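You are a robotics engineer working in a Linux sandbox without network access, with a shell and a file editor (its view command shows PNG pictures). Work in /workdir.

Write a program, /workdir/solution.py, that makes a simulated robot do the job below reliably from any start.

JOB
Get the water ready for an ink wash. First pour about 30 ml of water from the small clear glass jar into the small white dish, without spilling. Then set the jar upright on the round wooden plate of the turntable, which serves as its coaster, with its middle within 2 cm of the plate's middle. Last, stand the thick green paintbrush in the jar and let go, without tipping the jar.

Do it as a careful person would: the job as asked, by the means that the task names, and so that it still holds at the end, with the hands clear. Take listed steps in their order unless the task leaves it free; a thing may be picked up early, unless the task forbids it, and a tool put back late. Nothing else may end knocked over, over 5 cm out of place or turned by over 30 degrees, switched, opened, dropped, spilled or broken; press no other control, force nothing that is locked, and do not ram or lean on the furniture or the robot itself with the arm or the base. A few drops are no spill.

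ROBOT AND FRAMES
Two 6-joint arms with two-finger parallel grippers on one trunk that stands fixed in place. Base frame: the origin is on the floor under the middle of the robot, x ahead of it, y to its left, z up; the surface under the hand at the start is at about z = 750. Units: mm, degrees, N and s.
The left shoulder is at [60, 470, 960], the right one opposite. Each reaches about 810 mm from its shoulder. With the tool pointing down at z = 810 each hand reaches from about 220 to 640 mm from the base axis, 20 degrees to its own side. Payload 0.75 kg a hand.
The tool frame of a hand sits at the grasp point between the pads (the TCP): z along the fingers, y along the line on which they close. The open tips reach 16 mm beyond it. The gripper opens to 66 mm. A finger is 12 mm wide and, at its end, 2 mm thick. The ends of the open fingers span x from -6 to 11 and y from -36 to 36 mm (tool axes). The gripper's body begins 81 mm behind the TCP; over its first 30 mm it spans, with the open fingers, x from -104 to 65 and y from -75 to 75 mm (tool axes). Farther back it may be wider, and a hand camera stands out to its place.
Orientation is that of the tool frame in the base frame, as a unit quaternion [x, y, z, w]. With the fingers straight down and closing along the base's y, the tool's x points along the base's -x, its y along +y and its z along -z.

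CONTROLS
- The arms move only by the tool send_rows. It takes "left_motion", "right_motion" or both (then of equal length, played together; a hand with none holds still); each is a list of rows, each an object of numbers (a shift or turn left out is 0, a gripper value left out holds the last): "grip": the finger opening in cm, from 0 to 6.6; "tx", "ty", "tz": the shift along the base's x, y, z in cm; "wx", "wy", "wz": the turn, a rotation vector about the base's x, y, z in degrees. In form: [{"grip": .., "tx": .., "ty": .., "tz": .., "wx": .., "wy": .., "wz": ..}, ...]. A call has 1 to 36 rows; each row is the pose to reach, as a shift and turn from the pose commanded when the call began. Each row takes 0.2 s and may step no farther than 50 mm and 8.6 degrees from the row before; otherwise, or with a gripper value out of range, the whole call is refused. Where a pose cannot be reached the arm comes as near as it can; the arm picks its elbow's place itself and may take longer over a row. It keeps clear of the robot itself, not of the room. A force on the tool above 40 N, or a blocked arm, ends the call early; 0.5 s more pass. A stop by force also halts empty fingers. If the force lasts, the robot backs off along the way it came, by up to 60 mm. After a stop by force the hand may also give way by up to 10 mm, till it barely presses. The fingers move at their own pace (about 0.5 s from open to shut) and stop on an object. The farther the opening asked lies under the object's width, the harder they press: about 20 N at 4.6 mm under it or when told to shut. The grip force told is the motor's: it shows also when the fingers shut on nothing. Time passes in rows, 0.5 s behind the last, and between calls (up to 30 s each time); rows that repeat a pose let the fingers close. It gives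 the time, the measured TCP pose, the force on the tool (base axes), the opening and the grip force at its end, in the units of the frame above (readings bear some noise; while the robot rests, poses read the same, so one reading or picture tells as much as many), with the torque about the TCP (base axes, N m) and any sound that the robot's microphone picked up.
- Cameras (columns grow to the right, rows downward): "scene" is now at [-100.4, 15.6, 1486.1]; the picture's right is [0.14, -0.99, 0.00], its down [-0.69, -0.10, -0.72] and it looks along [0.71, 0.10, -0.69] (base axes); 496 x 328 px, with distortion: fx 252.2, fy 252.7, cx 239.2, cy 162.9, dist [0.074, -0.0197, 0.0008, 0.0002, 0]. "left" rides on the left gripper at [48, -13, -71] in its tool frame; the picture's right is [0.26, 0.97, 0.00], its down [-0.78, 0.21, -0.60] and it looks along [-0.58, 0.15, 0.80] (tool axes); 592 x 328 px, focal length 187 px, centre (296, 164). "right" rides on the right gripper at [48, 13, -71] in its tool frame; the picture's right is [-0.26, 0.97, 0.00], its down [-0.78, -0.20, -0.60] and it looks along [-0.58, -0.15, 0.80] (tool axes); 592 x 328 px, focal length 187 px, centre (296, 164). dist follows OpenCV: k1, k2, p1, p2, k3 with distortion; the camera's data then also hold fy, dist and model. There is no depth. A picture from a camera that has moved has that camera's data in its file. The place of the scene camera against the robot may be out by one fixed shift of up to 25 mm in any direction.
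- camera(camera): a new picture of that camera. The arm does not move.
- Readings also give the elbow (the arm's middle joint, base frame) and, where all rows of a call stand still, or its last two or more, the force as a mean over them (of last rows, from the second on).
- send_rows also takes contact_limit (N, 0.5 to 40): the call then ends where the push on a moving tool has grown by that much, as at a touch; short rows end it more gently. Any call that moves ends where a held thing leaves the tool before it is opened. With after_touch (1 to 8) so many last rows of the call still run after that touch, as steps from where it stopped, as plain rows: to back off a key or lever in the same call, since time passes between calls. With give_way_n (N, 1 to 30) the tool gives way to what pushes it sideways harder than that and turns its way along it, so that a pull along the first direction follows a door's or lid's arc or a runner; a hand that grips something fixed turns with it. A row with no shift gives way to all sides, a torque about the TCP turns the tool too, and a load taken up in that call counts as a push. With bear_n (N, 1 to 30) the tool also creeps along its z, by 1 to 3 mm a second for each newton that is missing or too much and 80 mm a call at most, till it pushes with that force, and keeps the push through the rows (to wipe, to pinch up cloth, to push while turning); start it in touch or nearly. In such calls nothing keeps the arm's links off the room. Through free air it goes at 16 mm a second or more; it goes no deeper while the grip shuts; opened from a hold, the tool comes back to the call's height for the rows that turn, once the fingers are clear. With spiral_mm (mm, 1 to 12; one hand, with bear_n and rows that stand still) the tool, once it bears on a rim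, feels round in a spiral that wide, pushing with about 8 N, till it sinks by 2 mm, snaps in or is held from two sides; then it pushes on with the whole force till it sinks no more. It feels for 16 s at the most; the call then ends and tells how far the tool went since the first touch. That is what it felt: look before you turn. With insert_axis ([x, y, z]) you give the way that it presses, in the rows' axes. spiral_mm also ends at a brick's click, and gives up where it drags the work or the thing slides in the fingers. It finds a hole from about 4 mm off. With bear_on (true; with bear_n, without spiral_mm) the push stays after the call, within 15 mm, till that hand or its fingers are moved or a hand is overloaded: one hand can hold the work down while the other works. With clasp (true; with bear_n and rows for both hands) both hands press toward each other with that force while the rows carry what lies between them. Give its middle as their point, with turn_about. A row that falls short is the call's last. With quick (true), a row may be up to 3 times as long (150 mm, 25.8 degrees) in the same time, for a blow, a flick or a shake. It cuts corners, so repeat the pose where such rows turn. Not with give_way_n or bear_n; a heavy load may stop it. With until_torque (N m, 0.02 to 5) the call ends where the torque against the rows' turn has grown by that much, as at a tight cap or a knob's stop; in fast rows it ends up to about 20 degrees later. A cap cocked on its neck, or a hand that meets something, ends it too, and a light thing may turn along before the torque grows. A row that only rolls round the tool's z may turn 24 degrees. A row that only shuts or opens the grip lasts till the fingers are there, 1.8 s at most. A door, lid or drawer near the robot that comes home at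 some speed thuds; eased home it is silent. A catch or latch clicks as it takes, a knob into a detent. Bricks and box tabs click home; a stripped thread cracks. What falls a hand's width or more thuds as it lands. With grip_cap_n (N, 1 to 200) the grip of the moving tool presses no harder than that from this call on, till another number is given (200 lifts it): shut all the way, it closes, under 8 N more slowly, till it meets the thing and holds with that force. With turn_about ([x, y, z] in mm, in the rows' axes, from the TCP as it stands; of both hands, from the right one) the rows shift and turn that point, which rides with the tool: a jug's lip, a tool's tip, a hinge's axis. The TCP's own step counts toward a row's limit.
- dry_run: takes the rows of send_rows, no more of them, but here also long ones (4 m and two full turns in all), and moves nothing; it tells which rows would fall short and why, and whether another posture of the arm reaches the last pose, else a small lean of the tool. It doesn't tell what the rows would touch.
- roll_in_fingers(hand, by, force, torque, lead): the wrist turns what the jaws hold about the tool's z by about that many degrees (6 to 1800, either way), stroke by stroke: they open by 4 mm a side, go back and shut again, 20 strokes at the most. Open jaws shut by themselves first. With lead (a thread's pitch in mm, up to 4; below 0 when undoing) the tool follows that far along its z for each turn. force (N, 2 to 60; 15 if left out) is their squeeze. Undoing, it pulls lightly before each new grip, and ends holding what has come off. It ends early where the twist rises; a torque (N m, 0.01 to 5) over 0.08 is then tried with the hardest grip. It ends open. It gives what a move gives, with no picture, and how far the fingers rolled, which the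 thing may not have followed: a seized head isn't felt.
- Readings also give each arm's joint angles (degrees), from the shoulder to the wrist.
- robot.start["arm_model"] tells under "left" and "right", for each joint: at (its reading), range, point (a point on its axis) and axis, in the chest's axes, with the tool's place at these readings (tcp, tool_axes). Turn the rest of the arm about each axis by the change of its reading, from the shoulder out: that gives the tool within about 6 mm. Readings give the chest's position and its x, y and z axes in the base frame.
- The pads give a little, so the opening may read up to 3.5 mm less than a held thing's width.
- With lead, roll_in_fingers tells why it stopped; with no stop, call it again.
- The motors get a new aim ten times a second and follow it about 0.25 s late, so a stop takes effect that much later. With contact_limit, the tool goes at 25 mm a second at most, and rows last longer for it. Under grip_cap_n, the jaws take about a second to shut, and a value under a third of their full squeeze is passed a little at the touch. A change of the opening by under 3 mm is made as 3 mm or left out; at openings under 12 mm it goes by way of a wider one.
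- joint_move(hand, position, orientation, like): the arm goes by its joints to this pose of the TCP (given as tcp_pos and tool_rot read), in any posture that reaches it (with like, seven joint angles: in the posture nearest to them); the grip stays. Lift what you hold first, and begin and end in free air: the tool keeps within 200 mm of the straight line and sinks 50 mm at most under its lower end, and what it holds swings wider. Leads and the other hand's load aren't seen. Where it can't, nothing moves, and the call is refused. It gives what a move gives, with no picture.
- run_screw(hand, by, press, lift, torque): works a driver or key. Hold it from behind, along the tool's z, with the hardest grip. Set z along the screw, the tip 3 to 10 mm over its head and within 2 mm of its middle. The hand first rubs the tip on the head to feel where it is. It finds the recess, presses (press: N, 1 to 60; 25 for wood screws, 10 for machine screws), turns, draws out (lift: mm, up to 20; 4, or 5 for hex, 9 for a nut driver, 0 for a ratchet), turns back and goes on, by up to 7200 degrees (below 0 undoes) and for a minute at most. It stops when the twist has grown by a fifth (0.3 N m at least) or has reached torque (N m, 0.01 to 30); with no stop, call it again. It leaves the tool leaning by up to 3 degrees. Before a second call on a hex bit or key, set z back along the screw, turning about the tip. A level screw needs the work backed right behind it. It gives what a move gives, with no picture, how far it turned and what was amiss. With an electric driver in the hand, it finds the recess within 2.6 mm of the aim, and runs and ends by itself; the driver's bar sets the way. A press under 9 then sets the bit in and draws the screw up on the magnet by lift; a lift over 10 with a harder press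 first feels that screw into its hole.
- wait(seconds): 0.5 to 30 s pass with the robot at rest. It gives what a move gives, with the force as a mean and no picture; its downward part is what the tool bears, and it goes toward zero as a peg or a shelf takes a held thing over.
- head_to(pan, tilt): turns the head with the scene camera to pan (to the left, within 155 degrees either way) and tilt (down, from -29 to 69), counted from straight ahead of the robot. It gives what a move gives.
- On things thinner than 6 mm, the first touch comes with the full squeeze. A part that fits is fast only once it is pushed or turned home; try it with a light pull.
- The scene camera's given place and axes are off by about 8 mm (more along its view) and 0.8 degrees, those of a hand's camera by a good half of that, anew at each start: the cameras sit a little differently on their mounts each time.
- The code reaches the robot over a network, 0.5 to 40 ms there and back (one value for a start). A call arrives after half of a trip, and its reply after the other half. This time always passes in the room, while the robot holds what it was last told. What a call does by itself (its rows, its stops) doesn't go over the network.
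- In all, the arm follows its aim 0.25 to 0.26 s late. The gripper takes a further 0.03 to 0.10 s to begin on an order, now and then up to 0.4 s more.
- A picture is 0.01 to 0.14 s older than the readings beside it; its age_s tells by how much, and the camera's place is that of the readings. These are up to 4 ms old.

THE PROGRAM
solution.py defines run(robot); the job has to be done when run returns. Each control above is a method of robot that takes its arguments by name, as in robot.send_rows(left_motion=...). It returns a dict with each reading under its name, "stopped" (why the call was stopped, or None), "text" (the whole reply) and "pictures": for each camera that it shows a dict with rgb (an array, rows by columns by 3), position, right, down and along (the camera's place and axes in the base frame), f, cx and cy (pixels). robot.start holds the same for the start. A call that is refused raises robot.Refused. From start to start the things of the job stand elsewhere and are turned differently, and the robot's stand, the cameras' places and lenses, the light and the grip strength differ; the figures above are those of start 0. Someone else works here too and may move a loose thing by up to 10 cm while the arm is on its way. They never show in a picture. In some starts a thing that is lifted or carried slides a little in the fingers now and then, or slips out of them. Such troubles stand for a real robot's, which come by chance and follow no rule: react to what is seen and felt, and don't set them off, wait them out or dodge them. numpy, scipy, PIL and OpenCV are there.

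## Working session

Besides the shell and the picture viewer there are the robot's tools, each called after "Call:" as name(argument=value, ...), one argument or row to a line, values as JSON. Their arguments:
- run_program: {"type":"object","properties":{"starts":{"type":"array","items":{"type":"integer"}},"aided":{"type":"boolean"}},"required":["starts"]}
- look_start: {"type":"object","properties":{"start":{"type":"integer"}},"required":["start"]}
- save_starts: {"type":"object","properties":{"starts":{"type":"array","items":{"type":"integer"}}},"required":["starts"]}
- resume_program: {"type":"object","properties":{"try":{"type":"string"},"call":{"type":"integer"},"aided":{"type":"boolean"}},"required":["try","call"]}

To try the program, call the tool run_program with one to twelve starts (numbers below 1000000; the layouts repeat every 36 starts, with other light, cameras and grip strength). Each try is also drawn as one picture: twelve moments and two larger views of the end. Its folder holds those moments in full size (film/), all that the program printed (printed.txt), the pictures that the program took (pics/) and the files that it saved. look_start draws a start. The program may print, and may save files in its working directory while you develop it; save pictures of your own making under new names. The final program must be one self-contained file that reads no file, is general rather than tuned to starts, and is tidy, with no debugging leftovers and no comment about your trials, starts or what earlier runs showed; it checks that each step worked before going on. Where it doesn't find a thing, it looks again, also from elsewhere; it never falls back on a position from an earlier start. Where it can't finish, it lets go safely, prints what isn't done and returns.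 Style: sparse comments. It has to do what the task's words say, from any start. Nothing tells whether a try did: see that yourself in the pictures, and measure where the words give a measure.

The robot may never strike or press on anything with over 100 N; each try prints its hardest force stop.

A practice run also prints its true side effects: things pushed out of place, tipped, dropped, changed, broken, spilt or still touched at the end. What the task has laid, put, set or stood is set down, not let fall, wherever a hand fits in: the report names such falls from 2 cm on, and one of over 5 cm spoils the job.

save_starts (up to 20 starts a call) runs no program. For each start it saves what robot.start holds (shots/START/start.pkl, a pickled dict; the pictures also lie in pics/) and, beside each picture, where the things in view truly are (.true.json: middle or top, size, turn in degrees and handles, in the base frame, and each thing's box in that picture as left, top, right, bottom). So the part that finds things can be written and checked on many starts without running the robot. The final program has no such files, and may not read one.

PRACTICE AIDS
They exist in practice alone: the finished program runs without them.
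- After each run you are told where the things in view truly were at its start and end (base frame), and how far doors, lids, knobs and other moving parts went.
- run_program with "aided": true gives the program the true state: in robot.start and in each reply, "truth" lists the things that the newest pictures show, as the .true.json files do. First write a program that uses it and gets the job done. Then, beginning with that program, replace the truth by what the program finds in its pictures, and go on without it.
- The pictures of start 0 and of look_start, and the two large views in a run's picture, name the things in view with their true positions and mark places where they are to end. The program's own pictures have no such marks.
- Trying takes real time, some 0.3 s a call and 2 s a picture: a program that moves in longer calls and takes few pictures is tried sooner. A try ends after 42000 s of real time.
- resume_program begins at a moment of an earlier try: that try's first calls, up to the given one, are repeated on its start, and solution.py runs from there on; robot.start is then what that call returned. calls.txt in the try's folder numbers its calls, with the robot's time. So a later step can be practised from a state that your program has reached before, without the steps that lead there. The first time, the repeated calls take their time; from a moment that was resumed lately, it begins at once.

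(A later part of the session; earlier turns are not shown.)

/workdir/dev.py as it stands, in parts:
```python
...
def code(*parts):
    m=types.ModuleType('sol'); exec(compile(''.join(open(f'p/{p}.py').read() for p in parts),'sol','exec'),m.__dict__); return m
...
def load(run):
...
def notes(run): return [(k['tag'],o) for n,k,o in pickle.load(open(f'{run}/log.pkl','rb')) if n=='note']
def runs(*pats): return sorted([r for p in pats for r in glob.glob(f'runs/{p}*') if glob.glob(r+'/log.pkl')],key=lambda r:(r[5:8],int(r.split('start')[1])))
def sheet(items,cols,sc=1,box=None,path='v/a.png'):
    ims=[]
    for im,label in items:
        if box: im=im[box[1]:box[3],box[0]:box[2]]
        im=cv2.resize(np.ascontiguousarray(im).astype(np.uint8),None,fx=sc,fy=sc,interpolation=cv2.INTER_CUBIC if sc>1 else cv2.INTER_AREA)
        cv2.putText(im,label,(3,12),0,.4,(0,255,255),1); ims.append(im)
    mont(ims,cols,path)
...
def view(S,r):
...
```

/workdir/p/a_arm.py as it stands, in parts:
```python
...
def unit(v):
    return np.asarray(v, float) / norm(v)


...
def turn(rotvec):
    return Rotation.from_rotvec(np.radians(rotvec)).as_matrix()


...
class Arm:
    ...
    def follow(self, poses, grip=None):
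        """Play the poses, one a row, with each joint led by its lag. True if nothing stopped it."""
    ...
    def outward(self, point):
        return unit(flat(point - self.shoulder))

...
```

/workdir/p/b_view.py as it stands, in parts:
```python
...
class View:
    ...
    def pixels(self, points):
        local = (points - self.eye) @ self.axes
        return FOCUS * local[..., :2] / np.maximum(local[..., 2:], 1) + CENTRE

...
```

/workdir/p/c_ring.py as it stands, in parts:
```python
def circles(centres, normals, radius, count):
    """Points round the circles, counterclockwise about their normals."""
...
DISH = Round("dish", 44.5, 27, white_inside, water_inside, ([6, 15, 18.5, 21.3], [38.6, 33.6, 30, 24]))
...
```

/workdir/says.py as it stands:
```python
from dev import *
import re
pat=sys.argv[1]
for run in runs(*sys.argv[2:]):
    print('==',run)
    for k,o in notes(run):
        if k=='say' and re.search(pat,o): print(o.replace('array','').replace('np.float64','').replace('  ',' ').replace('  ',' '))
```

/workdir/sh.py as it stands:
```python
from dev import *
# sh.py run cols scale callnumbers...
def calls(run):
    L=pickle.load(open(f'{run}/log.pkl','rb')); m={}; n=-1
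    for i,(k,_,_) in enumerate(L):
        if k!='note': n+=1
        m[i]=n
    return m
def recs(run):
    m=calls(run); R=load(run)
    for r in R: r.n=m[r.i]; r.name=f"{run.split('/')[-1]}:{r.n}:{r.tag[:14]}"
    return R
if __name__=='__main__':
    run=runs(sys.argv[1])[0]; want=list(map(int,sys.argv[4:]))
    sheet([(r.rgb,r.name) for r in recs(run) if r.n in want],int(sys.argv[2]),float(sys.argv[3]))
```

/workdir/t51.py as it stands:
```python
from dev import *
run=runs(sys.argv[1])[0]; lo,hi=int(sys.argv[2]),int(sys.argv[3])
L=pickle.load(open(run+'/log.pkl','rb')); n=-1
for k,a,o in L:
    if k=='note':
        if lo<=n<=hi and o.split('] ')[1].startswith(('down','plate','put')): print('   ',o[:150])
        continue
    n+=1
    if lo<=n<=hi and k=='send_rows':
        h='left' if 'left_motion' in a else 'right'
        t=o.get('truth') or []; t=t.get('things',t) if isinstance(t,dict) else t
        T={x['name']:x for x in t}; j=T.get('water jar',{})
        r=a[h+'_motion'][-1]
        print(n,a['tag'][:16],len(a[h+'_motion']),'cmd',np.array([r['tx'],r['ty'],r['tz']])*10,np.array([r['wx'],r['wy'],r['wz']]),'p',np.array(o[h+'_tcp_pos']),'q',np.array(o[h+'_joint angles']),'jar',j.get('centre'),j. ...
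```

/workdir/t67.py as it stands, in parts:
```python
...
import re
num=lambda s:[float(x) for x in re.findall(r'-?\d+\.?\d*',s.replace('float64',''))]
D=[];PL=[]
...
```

Call:
run_program(
  starts=[315,313,319,323,303,81],
  aided=true,
)

```text
start 315: the program ran to its end; ended at 266 s after 182 calls; force stops 1, the hardest at 40 N; side effects: spilled 6 ml or g; something was spilt; picture: runs/038_start315/film.png
truly, at the start (base frame, mm): water jar middle [338.0, 121.0, 794.0], turned 48.0 degrees; mixing dish middle [494.0, 99.0, 765.0], turned 2.0 degrees; turntable top [420.0, -100.0, 795.0], turned -90.0 degrees; ink brush middle [420.0, -250.0, 756.0], turned -90.0 degrees; turntable plate middle [420.0, -100.0, 788.0], turned to -0.0 degrees (shut 0.0, open 360.0)
truly, at the end (base frame, mm): water jar middle [420.0, -100.0, 839.0], turned 44.0 degrees; mixing dish middle [494.0, 99.0, 765.0], turned 2.0 degrees; turntable top [420.0, -100.0, 795.0], turned -84.0 degrees; ink brush middle [424.0, -82.0, 880.0], turned -72.0 degrees; turntable plate middle [420.0, -100.0, 788.0], turned to 5.9 degrees (shut 0.0, open 360.0)
truly, parts that move: turntable plate turns from 0 (shut) to 360 (open) degrees: -0 at the start, -0 to 5.9 on the way, 5.9 at the end
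   STOP 96 stopped in row 3 (left hand): the force on the tool passed its limit at 40 N (the readings are from after the stop); the commanded pose is now the measured one
The dish holds about 32 ml.

start 313: the program ran to its end; ended at 215 s after 147 calls; force stops 1, the hardest at 40 N; side effects: none; picture: runs/038_start313/film.png
truly, at the start (base frame, mm): water jar middle [376.0, 141.0, 794.0], turned -30.0 degrees; mixing dish middle [471.0, 328.0, 765.0], turned -146.0 degrees; turntable top [470.0, -100.0, 795.0], turned -90.0 degrees; ink brush middle [470.0, -250.0, 756.0], turned -90.0 degrees; turntable plate middle [470.0, -100.0, 788.0], turned to -0.0 degrees (shut 0.0, open 360.0)
truly, at the end (base frame, mm): water jar middle [468.0, -99.0, 839.0], turned -37.0 degrees; mixing dish middle [471.0, 328.0, 765.0], turned -146.0 degrees; turntable top [470.0, -100.0, 795.0], turned -94.0 degrees; ink brush middle [471.0, -80.0, 881.0], turned -76.0 degrees
truly, parts that move: turntable plate turns from 0 (shut) to 360 (open) degrees: -0 at the start, -4.3 to 2.6 on the way, -4.3 at the end
   STOP 51 stopped in row 2 (left hand): the force on the tool passed its limit at 40 N (the readings are from after the stop); the commanded pose is now the measured one
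The dish holds about 32 ml.

start 319: the program ran to its end; ended at 224 s after 152 calls; force stops 0; side effects: none; picture: runs/038_start319/film.png
truly, at the start (base frame, mm): water jar middle [470.0, 159.0, 794.0], turned -20.0 degrees; mixing dish middle [379.0, 284.0, 765.0], turned -23.0 degrees; turntable top [420.0, -50.0, 795.0], turned -90.0 degrees; ink brush middle [420.0, -200.0, 756.0], turned -90.0 degrees; turntable plate middle [420.0, -50.0, 788.0], turned to -0.0 degrees (shut 0.0, open 360.0)
truly, at the end (base frame, mm): water jar middle [421.0, -49.0, 839.0], turned -29.0 degrees; mixing dish middle [379.0, 284.0, 765.0], turned -23.0 degrees; turntable top [420.0, -50.0, 795.0], turned -83.0 degrees; ink brush middle [413.0, -33.0, 880.0], turned 157.0 degrees
truly, parts that move: turntable plate turns from 0 (shut) to 360 (open) degrees: -0 at the start, -0 to 6.9 on the way, 6.9 at the end
The dish holds about 31 ml.
   STOP 91 stopped in row 6 (right hand): the held thing left the tool; the commanded pose is now the measured one
recover 91 ['place_brush', 'go']

start 323: the program ran to its end; ended at 216 s after 148 calls; force stops 2, the hardest at 40 N; side effects: none; picture: runs/038_start323/film.png
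truly, at the start (base frame, mm): water jar middle [374.0, 143.0, 794.0], turned -133.0 degrees; mixing dish middle [388.0, 323.0, 765.0], turned -150.0 degrees; turntable top [470.0, -100.0, 795.0], turned -90.0 degrees; ink brush middle [470.0, -250.0, 756.0], turned -90.0 degrees; turntable plate middle [470.0, -100.0, 788.0], turned to -0.0 degrees (shut 0.0, open 360.0)
truly, at the end (base frame, mm): water jar middle [469.0, -100.0, 839.0], turned -146.0 degrees; mixing dish middle [388.0, 323.0, 765.0], turned -150.0 degrees; turntable top [470.0, -100.0, 795.0], turned -89.0 degrees; ink brush middle [471.0, -81.0, 880.0], turned -82.0 degrees; turntable plate middle [470.0, -100.0, 788.0], turned to 0.9 degrees (shut 0.0, open 360.0)
truly, parts that move: turntable plate turns from 0 (shut) to 360 (open) degrees: -0 at the start, -2.3 to 1 on the way, 0.9 at the end
   STOP 49 stopped in row 1 (left hand): the force on the tool passed its limit at 40 N (the readings are from after the stop); the commanded pose is now the measured one
   STOP 53 stopped in row 2 (left hand): the force on the tool passed its limit at 40 N (the readings are from after the stop); the commanded pose is now the measured one
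The dish holds about 32 ml.

start 303: the program ran to its end; ended at 309 s after 222 calls; force stops 0; side effects: none; picture: runs/038_start303/film.png
truly, at the start (base frame, mm): water jar middle [402.0, 96.0, 794.0], turned -1.0 degrees; mixing dish middle [547.0, 302.0, 765.0], turned -78.0 degrees; turntable top [470.0, -150.0, 795.0], turned -90.0 degrees; ink brush middle [470.0, -300.0, 756.0], turned -90.0 degrees; turntable plate middle [470.0, -150.0, 788.0], turned to -0.0 degrees (shut 0.0, open 360.0)
truly, at the end (base frame, mm): water jar middle [468.0, -149.0, 839.0], turned -5.0 degrees; mixing dish middle [547.0, 302.0, 765.0], turned -78.0 degrees; turntable top [470.0, -150.0, 795.0], turned -85.0 degrees; ink brush middle [475.0, -132.0, 880.0], turned -48.0 degrees; turntable plate middle [470.0, -150.0, 788.0], turned to 4.6 degrees (shut 0.0, open 360.0)
truly, parts that move: turntable plate turns from 0 (shut) to 360 (open) degrees: -0 at the start, -0 to 4.9 on the way, 4.6 at the end
recover 29 ['pour', 'take_jar', 'check_grip']
recover 72 ['pour', 'take_jar', 'check_grip']
The dish holds about 30 ml.

start 81: the program ran to its end; ended at 163 s after 108 calls; force stops 0; side effects: none; picture: runs/038_start81/film.png
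truly, at the start (base frame, mm): water jar middle [479.0, 96.0, 794.0], turned -18.0 degrees; mixing dish middle [536.0, 228.0, 765.0], turned 152.0 degrees; turntable top [470.0, -50.0, 795.0], turned -90.0 degrees; ink brush middle [470.0, -200.0, 756.0], turned -90.0 degrees; turntable plate middle [470.0, -50.0, 788.0], turned to -0.0 degrees (shut 0.0, open 360.0)
truly, at the end (base frame, mm): water jar middle [468.0, -50.0, 839.0], turned -28.0 degrees; mixing dish middle [536.0, 228.0, 765.0], turned 151.0 degrees; turntable top [470.0, -51.0, 795.0], turned -89.0 degrees; ink brush middle [471.0, -32.0, 880.0], turned -66.0 degrees
truly, parts that move: turntable plate turns from 0 (shut) to 360 (open) degrees: -0 at the start, -0 to 0.8 on the way, 0.8 at the end
The dish holds about 31 ml.
```

```bash
cd /workdir && python3 says.py 'leg|dish |jar-dish|plate |down|put|ready|GAUGE|offset|yaw' 038_start315 038_start313 | cut -c1-170; python3 t51.py 038_start313 44 58; python3 t51.py 038_start323 44 58
```

```text
== runs/038_start313
[3] see dish left (([484.9, 324. , 793.2]), ([ 1.9, -3.5]), (1.0))
[3] see dish left (([484.9, 324. , 793.2]), ([ 1.9, -3.5]), (1.0))
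[3] see plate left (([ 447.2, -122.1, 765.4]), ([ 0.4, -1.6]), (0.63))
[5] see plate left (([ 469.6, -109.6, 799.2]), ([ 1.4, -4.7]), (0.8))
[7] see dish left (([455.5, 316. , 784.8]), ([-1. , 1.2]), (1.0))
[9] see dish left (([459.1, 315.5, 780. ]), ([-1.1, 0.3]), (1.0))
[11] see dish left (([461.7, 308.2, 781.9]), ([ 0.2, -0.7]), (1.0))
[13] see dish left (([465.6, 309.8, 776.3]), ([-0.3, -0. ]), (0.95))
[15] see dish left None
[17] see dish left None
[19] see dish left None
[25] yaw 0
[26] leg [393.8 174.8 811.8] 11.00 [-1.4 1.1 0.1]
[28] leg [422.1 220.2 777. ] 11.00 [ 0.8 -0. -0.7]
[29] dish 0.95 [ 6.8 -3.8 7.6]
[29] tilt 0.80 1 jar-dish error [-0.5 4.3 -7.6]
[31] dish 0.49 [ 5. 3.3 -0.4]
[31] tilt 26.79 28 jar-dish error [-2.7 4.1 -7. ]
[33] dish 0.47 [ 1.5 2.4 -2.9]
[33] tilt 43.37 45 jar-dish error [-3.3 2. -4.1]
[34] ready 47.37 49 brim 53.19 peak 63.42 depth 37.82 amount 30
[38] leg [435. 162. 837.7] 11.00 [-1.2 0.4 -1.9]
[40] leg [432.5 101. 826.8] 11.00 [ 0.3 1.2 -2.3]
[42] leg [429.4 45.6 815.8] 11.00 [-0.8 0.5 -2.4]
[44] leg [414.2 43.2 804.9] 11.00 [ 1. -1.1 -3.9]
[47] leg [424.9 -82.1 794. ] 61.00 [-0.3 -0.6 -1.5]
[48] plate 0.69 [ 9.4 1.2 -3.8] [-0.4 4.7 36.2] short 36.00
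[56] down [ 1.2 -0.2 -4.3] 6.51
[56] put [[448.0, -71.0, 839.0], 0]
[60] see dish left (([460.4, 317.8, 780.7]), ([-0.3, 0.2]), (1.0))
[62] see dish left (([463. , 316.9, 774.5]), ([-0.5, 0.3]), (1.0))
[62] GAUGE 1.00 11.09 32.29
[66] see dish right None
[68] see dish right None
[70] see plate right (([446. , -96.3, 800.9]), ([0.4, 1. ]), (0.86))
[70] see dish right None
[70] offset [-20. 34.6 0. ] [-22. 29. 51.]
[72] see dish right None
[74] see dish right None
[76] see dish right None
[84] leg [449.3 -97.8 794. ] 12.00 [-2. -3.3 -2.3]
[85] plate 0.69 [10.9 5.2 1.1] [ 2. 1.4 35.4] short 0.00
[90] down [-1. 2.7 -0.5] 5.26
[90] put [[468.0, -99.0, 839.0], 0]
[95] see dish right None
[97] see dish right None
[99] see plate right (([449.3, -93.2, 802. ]), ([-0.2, 0.3]), (0.99))
[99] see dish right None
[99] offset [2.3 5.3 0. ] [-2. 1. 51.]
[121] down [ 6.2 2.8 -4. ] 5.72
[127] see dish left None
[129] see dish left None
[132] see dish left None
[134] see dish left None
[143] see dish left None
[146] see plate right (([449.8, -88.1, 792. ]), ([0.1, 0.6]), (0.93))
[146] see dish right None
[146] offset [3.2 6.5 0. ] [-2. 1. 51.]
== runs/038_start315
[3] see dish left (([488.8, 104. , 771.3]), ([-1.2, -3.6]), (0.99))
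[3] see dish left (([488.8, 104. , 771.3]), ([-1.2, -3.6]), (0.99))
[3] see plate left (([ 408.5, -108.1, 770.2]), ([-0. , -0.1]), (0.68))
[5] see plate left (([420.7, -93.9, 789.8]), ([ 0.5, -2.6]), (0.79))
[7] see dish left (([477.7, 99.3, 784.4]), ([-1.1, 1.3]), (1.0))
[9] see dish left (([482.6, 99. , 783.5]), ([-1.3, 1. ]), (1.0))
[11] see dish left (([475. , 105.2, 779.2]), ([-0.5, -1. ]), (1.0))
[13] see dish left (([479.5, 103.5, 777.7]), ([1., 1.]), (0.95))
[15] see dish left None
[17] see dish left None
[19] see dish left None
[25] yaw 24
[26] leg [361.8 85.7 813.2] 11.00 [-0.6 1.8 -3.6]
[28] leg [390.3 57.3 777. ] 11.00 [ 0.7 0.8 -2.2]
[29] dish 0.69 [ -0.5 -14.7 8.7]
[29] tilt 1.20 0 jar-dish error [10.8 6.8 -9. ]
[31] dish 0.31 [12. 2.3 -1.8]
[31] tilt 29.17 29 jar-dish error [10.4 4.3 -5.9]
[33] dish 0.12 [ 3. -12.1 -24. ]
[33] tilt 42.51 41 jar-dish error [10.5 6.7 -3.9]
[34] ready 46.85 46 brim 52.63 peak 63.00 depth 37.06 amount 30
[38] leg [379.2 63.8 845.2] 61.00 [-0.6 -0.1 1.7]
[41] leg [394.6 -77.2 794. ] 61.00 [ 0.5 -0.8 -0.1]
[42] plate 0.38 [ 1.2 -13.3 1.5] [ 9.6 5.6 25.3] short 18.00
[49] down [-2. -1.8 -9.2] 7.07
[49] put [[392.0, -81.0, 839.0], 0]
[53] see dish left (([483.7, 90.7, 773.2]), ([-1.2, 0.2]), (1.0))
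[55] see dish left (([487.9, 92.8, 769.7]), ([-1.6, 0. ]), (1.0))
[55] GAUGE 1.00 15.25 16.66
[57] see dish left None
[59] see dish left None
[61] see dish left None
[63] see dish left None
[65] see dish left None
[73] yaw 22
[75] leg [376.9 49.8 833.9] 61.00 [-1.1 2.5 -0.1]
[77] leg [393.9 47. 777. ] 11.00 [-2.2 -1.9 0. ]
[78] dish 0.59 [ 1.1 -4.7 6.9]
[78] tilt 1.10 1 jar-dish error [ 6.4 6.3 -6.3]
[80] dish 0.30 [5.6 2.8 3.3]
[80] tilt 28.08 29 jar-dish error [ 7.7 4.6 -3.5]
[82] dish 0.10 [-0.5 17.7 47.7]
[82] tilt 47.82 48 jar-dish error [ 9.2 4.6 -2.9]
[83] ready 51.49 52 brim 57.42 peak 64.39 depth 44.29 amount 13.34
[87] leg [393.4 52.1 831.9] 11.00 [-1.1 0.6 0. ]
[91] leg [ 404.2 -104.2 794. ] 61.00 [-0.5 -1.6 0.5]
[92] plate 0.24 [-10.4 19.1 4.4] [ 20.3 -13.6 24.1] short 6.00
[96] down [-3.7 2.5 -3.1] 0
[96] put [[402.0, -97.0, 843.0], 2]
[100] see dish left (([485.2, 91. , 775.5]), ([-1. , 0.1]), (0.99))
[102] see dish left (([489.2, 93.2, 772.4]), ([-1.6, 0.2]), (1.0))
[102] GAUGE 1.00 11.21 31.84
[106] see dish right None
[108] see dish right (([476.4, 90.3, 790.7]), ([2.3, 0. ]), (0.89))
[110] see plate right (([ 414.2, -100. , 799.1]), ([0.8, 0.9]), (0.96))
[110] see dish right (([480.1, 95.3, 785.9]), ([ 3.5, -1.6]), (0.97))
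[110] offset [-16.3 8.3 0. ] [-18. 5. 51.]
[112] see dish right (([479.5, 83.6, 786.9]), ([ 3. , -5.1]), (0.94))
[114] see dish right None
[116] see dish right None
[123] leg [ 417. -102.5 794. ] 12.00 [ 0.1 -1.4 -2.1]
[124] plate 0.47 [6.6 1.4 0.3] [ 1. -0.6 35.6] short 0.00
[129] down [ 1.2 -0. 0.2] 5.29
[129] put [[420.0, -100.0, 839.0], 1]
[134] see dish right None
[136] see dish right (([472.9, 82.2, 794.6]), ([ 0.6, -3.6]), (0.89))
[138] see plate right (([ 415.6, -100.8, 799.6]), ([0.1, 0.8]), (0.93))
[138] see dish right None
[138] offset [2.1 3. 0. ] [ 0. 0. 51.]
[156] down [-3.5 -5.3 -7.2] 3.40
[162] see dish left None
[164] see dish left None
[167] see dish left None
[169] see dish left None
[178] see dish left None
[181] see plate right (([416.4, -99.4, 793.4]), ([0.6, 0. ]), (0.87))
[181] see dish right (([482.3, 98. , 777.7]), ([ 4.1, -1.8]), (0.98))
[181] offset [3.5 3.9 0. ] [ 0. 0. 51.]
44 go<carry 2 cmd [-15.5  -2.6  20.7] [-1.7 -1.4 -1.4] p [400.1  29.1 846.4] q [ 47.5  33.7   0.   87.1  23.3  36.7 -18.1] jar [424.0, 51.0, 806.0] 0 -34.0 -90.0
46 go<carry 4 cmd [ 6.   0.  60.2] [-0.7 -0.6  0.7] p [403.6  27.7 900.5] q [ 47.3  29.3   0.   83.6  20.   43.6 -13.7] jar [428.0, 49.0, 860.0] 0 -34.0 -90.0
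47 go<carry 9 cmd [   3.6 -119.2  -26.6] [ 2.1  1.7 -5.2] p [411.7 -93.1 898.9] q [54.2 54.7  0.  37.  14.1 63.6 -3.6] jar [437.0, -73.0, 858.0] 0 -40.0 -90.0
    [48] plate 0.69 [ 9.4  1.2 -3.8] [-0.4  4.7 36.2] short 36.00
49 go<touch_down 2 cmd [ 11.5   5.1 -11.8] [-0.5 -0.9  0.8] p [422.3 -90.4 889. ] q [53.4 55.2  0.  38.4 14.3 60.9 -5. ] jar [449.0, -70.0, 848.0] 1 -40.0 -90.0
50 go<touch_down 1 cmd [ 0.6 -9.2 42.8] [-3.4 -2.   0.7] p [425.1 -95.4 903.9] q [53.6 55.1  0.  36.1 13.9 61.5 -3.4] jar [452.0, -76.0, 863.0] 2 -39.0 -90.0
51 go<touch_down 2 cmd [ -6.6   5.2 -17.4] [ 1.7  1.4 -1. ] p [418.  -90.4 882.9] q [53.6 55.1  0.  39.5 14.5 60.6 -4.4] jar [444.0, -70.0, 842.0] 0 -39.0 -90.0
52 go<touch_down 3 cmd [ 7.1 -2.3 29.7] [-1.9 -1.9  0.5] p [423.6 -91.  895.1] q [53.3 55.1  0.  37.5 14.2 61.5 -4.1] jar [450.0, -71.0, 854.0] 1 -39.0 -90.0
53 touch_down<set_d 3 cmd [ -4.3   3.5 -40.1] [ 2.3  2.1 -0.3] p [422.2 -89.7 883.3] q [53.3 55.1  0.  39.5 14.5 60.  -4.9] jar [448.0, -69.0, 843.0] 1 -39.0 -90.0
54 touch_down<set_d 3 cmd [-0.1  0.1 -4. ] [ 0.  0. -0.] p [421.9 -89.3 879.6] q [53.3 55.5  0.  39.5 14.6 60.  -4.9] jar [448.0, -69.0, 839.0] 0 -39.0 -90.0
55 touch_down<set_d 3 cmd [-0.1  0.1 -4. ] [ 0.  0. -0.] p [422.8 -91.1 879.3] q [53.3 55.5  0.  39.7 14.9 59.2 -4.9] jar [448.0, -70.0, 839.0] 0 -38.0 -89.0
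56 touch_down<set_d 3 cmd [-0.1  0.1 -4. ] [ 0.  0. -0.] p [422.6 -92.4 879.1] q [53.4 55.4  0.  40.1 15.2 58.4 -4.9] jar [448.0, -71.0, 839.0] 0 -38.0 -87.0
    [56] down [ 1.2 -0.2 -4.3] 6.51
    [56] put [[448.0, -71.0, 839.0], 0]
57 release<set_down 3 cmd [0. 0. 0.] [0. 0. 0.] p [422.9 -92.  876.5] q [53.4 55.4  0.  40.6 15.2 57.9 -5.8] jar [448.0, -71.0, 839.0] 0 -38.0 -88.0
58 release<set_down 7 cmd [-2.6 35.2 87.5] [-1.5 -1.2 -0.1] p [419.8 -57.7 932.9] q [51.5 44.4  0.  50.5 15.9 60.  -7.2] jar [448.0, -71.0, 839.0] 0 -38.0 -88.0
44 go<carry 4 cmd [ 11.6 -44.2   3.3] [ 0.2 -0.2 -2.6] p [380.4  46.7 850.8] q [ 46.4  29.4   0.   94.8  31.4  35.2 -20.3] jar [398.0, 64.0, 804.0] 1 -141.0 -90.0
46 go<carry 4 cmd [ 1.5 -2.5 76.1] [-2.2 -1.7  0.2] p [380.9  44.7 904.8] q [ 46.4  24.5   0.   91.3  26.9  42.3 -14. ] jar [399.0, 61.0, 858.0] 1 -141.0 -90.0
47 go<carry 10 cmd [  37.1 -130.3  -26.2] [ 1.8  1.6 -5.4] p [420.5 -87.3 895.9] q [51.9 55.8  0.  36.3 19.6 64.6 -2. ] jar [441.0, -72.0, 848.0] 1 -145.0 -90.0
48 go<carry 1 cmd [ 0.2 -3.8 38. ] [-2.7 -1.3 -0.3] p [421.4 -91.8 914.2] q [51.8 56.1  0.  32.7 20.1 66.7 -1.7] jar [442.0, -78.0, 866.0] 0 -145.0 -90.0
49 go<carry 1 cmd [ -0.6   5.9 -17.7] [ 1.8 -0.1 -0.1] p [420.  -85.1 888. ] q [51.9 56.   0.  37.  19.2 64.5 -2.3] jar [441.0, -69.0, 840.0] 2 -145.0 -90.0
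50 go<carry 2 cmd [ 1.  -5.3 34.9] [-2.8 -1.   0.1] p [420.4 -89.5 905.4] q [51.9 56.   0.  34.3 19.9 66.  -1.6] jar [441.0, -75.0, 857.0] 1 -145.0 -90.0
    [51] plate 0.63 [ 16.1 -10.5  -0.8] [ 0.2  1.1 37.2] short 20.00
52 go<touch_down 2 cmd [  7.5   6.7 -14.6] [-0.5 -0.2  0.9] p [425.5 -84.8 887.4] q [51.2 55.6  0.  38.6 20.9 62.2 -3.2] jar [445.0, -70.0, 839.0] 1 -145.0 -90.0
53 go<touch_down 2 cmd [ 1.7 -0.5 10.8] [-0.8 -0.3  0.7] p [427.1 -83.6 889.2] q [51.1 55.1  0.  39.1 20.7 61.8 -2.6] jar [447.0, -69.0, 841.0] 0 -144.0 -91.0
54 go<touch_down 2 cmd [ 1.  -4.1 27.5] [-2.2 -1.5 -0.7] p [428.  -86.5 896.8] q [51.1 55.1  0.  38.  21.1 62.1 -3.1] jar [448.0, -73.0, 849.0] 1 -144.0 -91.0
55 touch_down<set_d 3 cmd [ -3.    4.2 -40.3] [2.5 2.  0.2] p [425.7 -85.4 887.1] q [51.1 55.1  0.  39.9 21.7 60.8 -3.7] jar [446.0, -71.0, 839.0] 0 -144.0 -91.0
56 touch_down<set_d 3 cmd [-0.   0.1 -4. ] [ 0. -0.  0.] p [425.8 -86.1 887.1] q [51.1 55.1  0.  40.  21.9 60.5 -3.8] jar [445.0, -71.0, 839.0] 0 -144.0 -90.0
57 touch_down<set_d 3 cmd [-0.   0.1 -4. ] [ 0. -0.  0.] p [425.8 -86.7 886.8] q [51.1 54.9  0.  40.6 22.1 59.8 -3.9] jar [445.0, -72.0, 839.0] 0 -143.0 -90.0
    [57] down [-1.8 -1.2 -0.5] 6.68
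    [57] put [[445.0, -72.0, 839.0], 0]
58 release<set_down 3 cmd [0. 0. 0.] [0. 0. 0.] p [426.2 -86.4 886.8] q [51.1 54.8  0.  40.6 21.9 59.8 -3.8] jar [446.0, -72.0, 839.0] 0 -143.0 -90.0
```

```bash
cd /workdir && python3 says.py '\] dish |jar-dish|plate |down|ready|GAUGE|offset|RECOVER' 038_start319 038_start323 038_start303 038_start81 | grep -v see | cut -c1-150; cat t57.py
```

```text
== runs/038_start81
[29] dish 0.94 [ 4.5 -6.1 1.5]
[29] tilt 0.03 0 jar-dish error [ 2. 0.6 -0.4]
[31] dish 0.65 [-0.1 0.5 0.6]
[31] tilt 27.51 27 jar-dish error [ 1. 0.6 -0.5]
[33] dish 0.57 [ 1.3 0.3 -0.4]
[33] tilt 43.63 43 jar-dish error [ 0.6 0. -0.7]
[34] ready 47.89 47 brim 53.72 peak 63.82 depth 38.55 amount 30
[42] plate 0.56 [11.7 -3.8 -1.7] [ 2.1 -2.6 37.8] short 0.00
[46] down [-0.8 -0.2 -0.1] 5.78
[52] GAUGE 1.00 11.31 31.44
[60] offset [-1.1 1.6 0. ] [-2. 1. 51.]
[81] down [ 4.6 3.5 -7.1] 5.08
[107] offset [0.6 3.5 0. ] [-2. 1. 51.]
== runs/038_start303
[29] RECOVER [' File "solution.py", line 769, in check_grip', ' raise Lost'] ['attempt', 'work', 'pour', 'take_jar', 'check_grip']
[38] down [-4.3 0.6 -9.4] 6.69
[72] RECOVER [' File "solution.py", line 769, in check_grip', ' raise Lost'] ['attempt', 'work', 'pour', 'take_jar', 'check_grip']
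[77] down [-2. -6.5 13. ] 6.18
[112] dish 0.69 [-4.1 1.5 3.3]
[112] tilt 0.58 1 jar-dish error [ 3.2 0.6 -1.8]
[114] dish 0.28 [-6.5 -0.3 10.2]
[114] tilt 27.38 26 jar-dish error [ 4.8 -0.1 -2.8]
[116] dish 0.33 [-1.7 1. 5.9]
[116] tilt 45.56 44 jar-dish error [ 6.1 -3. -3.7]
[117] ready 49.71 48 brim 55.48 peak 65.17 depth 41.14 amount 30
[131] plate 0.56 [ 3.6 1.1 -4.7] [-0.4 -1.5 37.7] short 68.00
[136] down [-3.8 -1.3 -2.2] 7.91
[142] GAUGE 1.00 11.79 29.54
[150] offset [-36.3 59. 0. ] [-41. 58. 51.]
[164] plate 0.64 [ 2.6 -3.6 -0.3] [ 0.1 -0.7 33.1] short 0.00
[170] down [-1.2 1.9 -2.1] 6.79
[179] offset [3.5 2.8 0. ] [-2. 1. 51.]
[200] down [ 7.9 1.9 -6.7] 6.34
[221] offset [1.5 1.7 0. ] [-2. 1. 51.]
== runs/038_start319
[32] dish 0.87 [ 4. -0.9 3.9]
[32] tilt 1.05 0 jar-dish error [ 2.5 2. -2.7]
[34] dish 0.47 [3.6 0.1 0. ]
[34] tilt 28.07 28 jar-dish error [ 1.5 0.7 -1.9]
[36] dish 0.35 [ 2.9 -0.1 0.4]
[36] tilt 43.89 44 jar-dish error [ 3.8 -0.1 -1.3]
[37] ready 47.78 48 brim 53.74 peak 63.84 depth 38.58 amount 30
[48] plate 0.47 [10.7 1.1 -4.1] [ 0.1 2.1 36. ] short 0.00
[54] down [ 2.3 -0.3 -4. ] 6.78
[60] GAUGE 1.00 11.33 31.36
[68] offset [4.4 5.5 0. ] [ 1. 1. 51.]
[88] down [-3.3 -3.3 0.3] 3.78
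[91] RECOVER [' File "solution.py", line 641, in go', ' raise Lost'] ['attempt', 'work', 'place_brush', 'go']
[124] down [2.2 1.9 1.1] 3.87
[151] offset [3.8 5. 0. ] [ 1. 1. 51.]
== runs/038_start323
[31] dish 0.87 [ 8.6 -4.4 2.4]
[31] tilt 1.11 1 jar-dish error [-0.2 2.2 -2.4]
[33] dish 0.49 [ 1.1 2. -0.4]
[33] tilt 26.96 27 jar-dish error [-1.3 1.4 -1.6]
[35] dish 0.40 [ 0.7 0.5 -0.5]
[35] tilt 43.95 44 jar-dish error [-0. 1.2 -2.1]
[36] ready 48.13 48 brim 53.76 peak 63.86 depth 38.62 amount 30
[51] plate 0.63 [ 16.1 -10.5 -0.8] [ 0.2 1.1 37.2] short 20.00
[57] down [-1.8 -1.2 -0.5] 6.68
[63] GAUGE 0.99 11.21 31.82
[71] offset [-17.2 33.2 0. ] [-24. 29. 51.]
[86] plate 0.42 [ 9.3 2.5 -1. ] [ 2.3 0.2 36.8] short 0.00
[92] down [ 0.8 0.1 -0.2] 5.38
[101] offset [3.9 1. 0. ] [-1. 0. 51.]
[121] down [ 1.4 0.1 -1.5] 6.10
[147] offset [3.3 1.4 0. ] [-1. 0. 51.]
from rp import *
D={d['run']:d for d in pickle.load(open('v/rp.pkl','rb'))}
S=code('a_arm','b_view','c_ring','d_brush'); items=[]
for key in sys.argv[1:]:
    d=D[key]
    for v,h in list(zip(d['V'][1:],d['held']))[1:4]:
        a=mkview(S,d,v); w=S.View(a); p,R=a.pose(); c=p+R@np.array(h[2:5]); n=S.unit(R@np.array(h[5:8]))
        im=cv2.resize(v['rgb'][:230,270:500],None,fx=3,fy=3,interpolation=cv2.INTER_CUBIC)
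        for pts,col in ((S.circles(c,n,30,96),(255,0,0)),(S.JAR.water(c,n,h[11],96,True),(0,0,255)),(S.circles(c-85*n,n,34.5,96),(0,160,0))):
            for q,s in zip(w.pixels(pts),w.shows(pts)): cv2.circle(im,tuple(int(x) for x in((q-[270,0]+.5)*3)),2 if s else 1,col if s else (255,255,0),-1)
        items.append((im,f'{key} {v["n"]} y{-h[6]:.1f} wet{h[10]:.2f} d{h[11]:.1f}'))
sheet(items,3)
```

```bash
cd /workdir && cat > t70.py <<'E'
from sh import *
S=code('a_arm','b_view','c_ring','d_brush'); items=[]
for key in sys.argv[1:]:
    run=runs(key)[0]; R=recs(run); dish=None
    for r in [x for x in R if 'watch_dish' in x.tag][:3]:
        v=view(S,r); T=np.array(r.T['mixing dish']['centre'])
        if dish is None: s=S.DISH.follow(v,np.r_[T[:2],777],S.UP,np.mgrid[-24:25:2,-24:25:2,-12:13:2].reshape(3,-1).T,tilt=.02); dish=s.centre
        else: s=S.DISH.follow(v,dish,S.UP,np.mgrid[-10:11:2,-10:11:2,-10:11:2].reshape(3,-1).T,tilt=.02)
        im=cv2.resize(r.rgb[:,330:],None,fx=2,fy=2,interpolation=cv2.INTER_CUBIC)
        for c,col in ((dish,(0,0,255)),(s.centre,(255,0,0))):
            pts=S.circles(c,S.UP,44.5,64)
            for q in v.pixels(pts): cv2.circle(im,tuple(int(x) for x in((q-[330,0]+.5)*2)),1,col,-1)
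        items.append((im[:520],f'{key} {r.n} {s.seen:.2f} {s.centre-dish}'))
sheet(items,3)
E
rm -f v/a.png; python3 t70.py 038_start315 038_start313 038_start303
```

```text
(no output)
```

View /workdir/v/a.png

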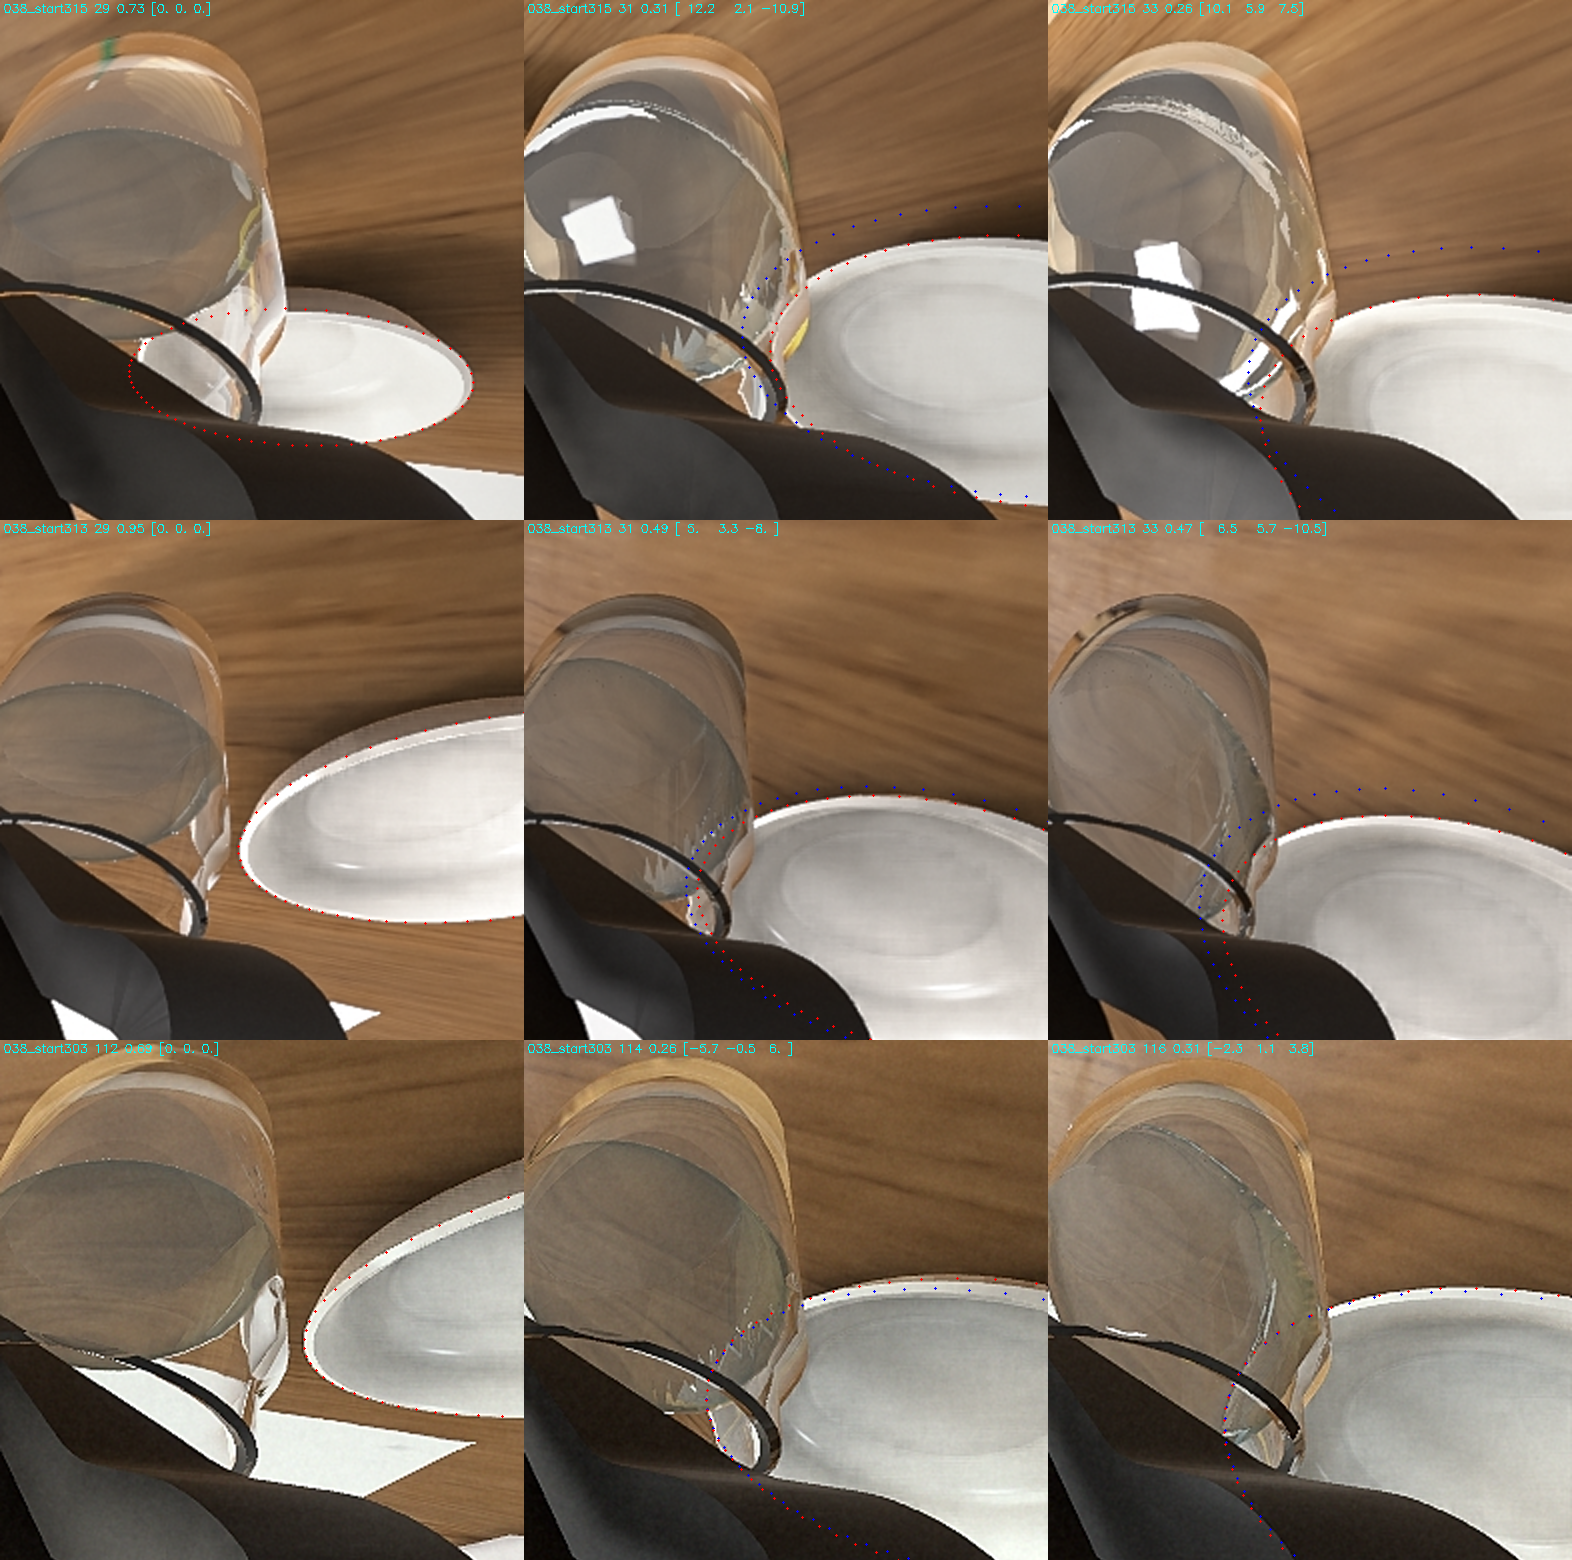

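```bash
cd /workdir && cat > t71.py <<'E'
from sh import *
import re
S=code('a_arm','b_view','c_ring','d_brush')
num=lambda s:[float(x) for x in re.findall(r'-?\d+\.?\d*',s.replace('float64',''))]
out=[]
for run in runs(*sys.argv[1:]):
    R={r.n:r for r in recs(run)}; cur=[]
    for k,o in notes(run):
        if '] yaw' in o: cur=[]; yaw=num(o)[1]
        if '] dish' in o: d=num(o)
        if 'jar-dish' in o:
            cur.append(d+num(o)[3:])
            if len(cur)==3:
                A=np.array(cur); r=R[int(A[0,0])]; v=view(S,r); T=np.r_[r.T['mixing dish']['centre'][:2],777]; u=S.unit(T-v.eye)
                acc=[A[i,2:5]*(A[i,1]>.4) for i in range(3)]
                e1=A[2,5:8]+acc[1]+acc[2]
                o_=S.turn(-yaw*S.UP)@v.arm.outward(T); M=np.array([o_,np.cross(S.UP,o_),S.UP])
                out.append((run[5:],M@A[2,5:8],M@e1,M@(e1+u*A[0,4]/u[2]),M@(e1+u*A[0,4]/u[2]/2),M@(A[0,5:8]+u*A[0,4]/u[2]),A[0,4]))
for i,n in enumerate(('as run','look 1 only','look 1 fixed z','half','fixed z at look 1')):
    E=np.array([o[i+1] for o in out]); print(n,len(E),'mean',E.mean(0),'sd',E.std(0),'min',E.min(0),'max',E.max(0))
for o in out:
    if o[0].startswith('038'): print(*o)
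E
python3 t71.py 028 029 031 032 033 034; python3 t71.py 038; python3 - <<'E'
import json,glob
print({(json.load(open(f))['f'],json.load(open(f))['cx']) for f in glob.glob('/workdir/runs/03[68]*/pics/000_left.json')})
E
```

```text
as run 59 mean [ 0.5  1.4 -2.4] sd [2.1 1.6 1.6] min [-3.4 -2.  -7.8] max [4.7 8.4 0.2]
look 1 only 59 mean [ 1.1  3.8 -3.9] sd [2.4 2.6 2.9] min [ -3.8  -0.7 -10.6] max [ 7.3 10.4  2. ]
look 1 fixed z 59 mean [-1.3  0.6  0.1] sd [2.6 2.5 2.5] min [-6.5 -3.2 -6. ] max [4.8 7.9 6.8]
half 59 mean [-0.1  2.2 -1.9] sd [2.5 2.5 2.6] min [-5.1 -1.8 -8.3] max [6.1 8.4 3.1]
fixed z at look 1 59 mean [-1.  -0.9  1.1] sd [2.8 1.3 1.2] min [-7.7 -4.6 -2.2] max [5.1 6.3 5.5]
as run 7 mean [ 0.7  3.7 -2.7] sd [3.2 4.9 1.2] min [-3.8 -0.8 -4.1] max [ 6.7 12.4 -0.7]
look 1 only 7 mean [ 1.9  5.5 -3.2] sd [3.1 4.5 2.1] min [-1.5 -0.8 -7.4] max [ 6.7 12.4 -0.5]
look 1 fixed z 7 mean [-1.5 -0.6  1.7] sd [3.9 1.7 1.9] min [-6.8 -4.7 -0.4] max [4.3 1.2 4.8]
half 7 mean [ 0.2  2.5 -0.7] sd [3.4 2.8 1.5] min [-4.2 -2.8 -3.6] max [5.5 6.1 0.6]
fixed z at look 1 7 mean [-3.7 -1.4  0.6] sd [3.2 1.5 0.6] min [-7.9 -4.5 -0.3] max [0.4 0.1 1.5]
038_start81 [ 0.5  0.3 -0.7] [ 1.2  1.5 -0.5] [0.1 0.  1. ] [0.6 0.8 0.2] [ 0.3 -0.   1.1] 1.5
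038_start303 [ 6.7 -0.8 -3.7] [ 6.7 -0.8 -3.7] [ 4.3 -4.7 -0.4] [ 5.5 -2.8 -2.1] [ 0.4 -2.2  1.5] 3.3
038_start313 [-3.8  0.8 -4.1] [ 0.5  8.3 -7.4] [-5.5 -0.1  0.2] [-2.5  4.1 -3.6] [-7.9 -4.5  0. ] 7.6
038_start315 [-1.5 12.4 -3.9] [-1.5 12.4 -3.9] [-6.8 -0.2  4.8] [-4.2  6.1  0.4] [-6.7  0.1 -0.3] 8.7
038_start315 [ 0.2 10.3 -2.9] [ 0.2 10.3 -2.9] [-3.7  0.   4. ] [-1.8  5.2  0.6] [-6.5 -1.7  0.6] 6.9
038_start319 [ 3.3  1.8 -1.3] [ 6.4  3.7 -1.3] [ 3.  -0.5  2.6] [4.7 1.6 0.6] [-2.2 -1.2  1.2] 3.9
038_start323 [-0.5  1.1 -2.1] [-0.3  3.4 -2.5] [-2.2  1.2 -0.1] [-1.2  2.3 -1.3] [-2.9 -0.3  0. ] 2.4
{(187.3, 296.0)}
```

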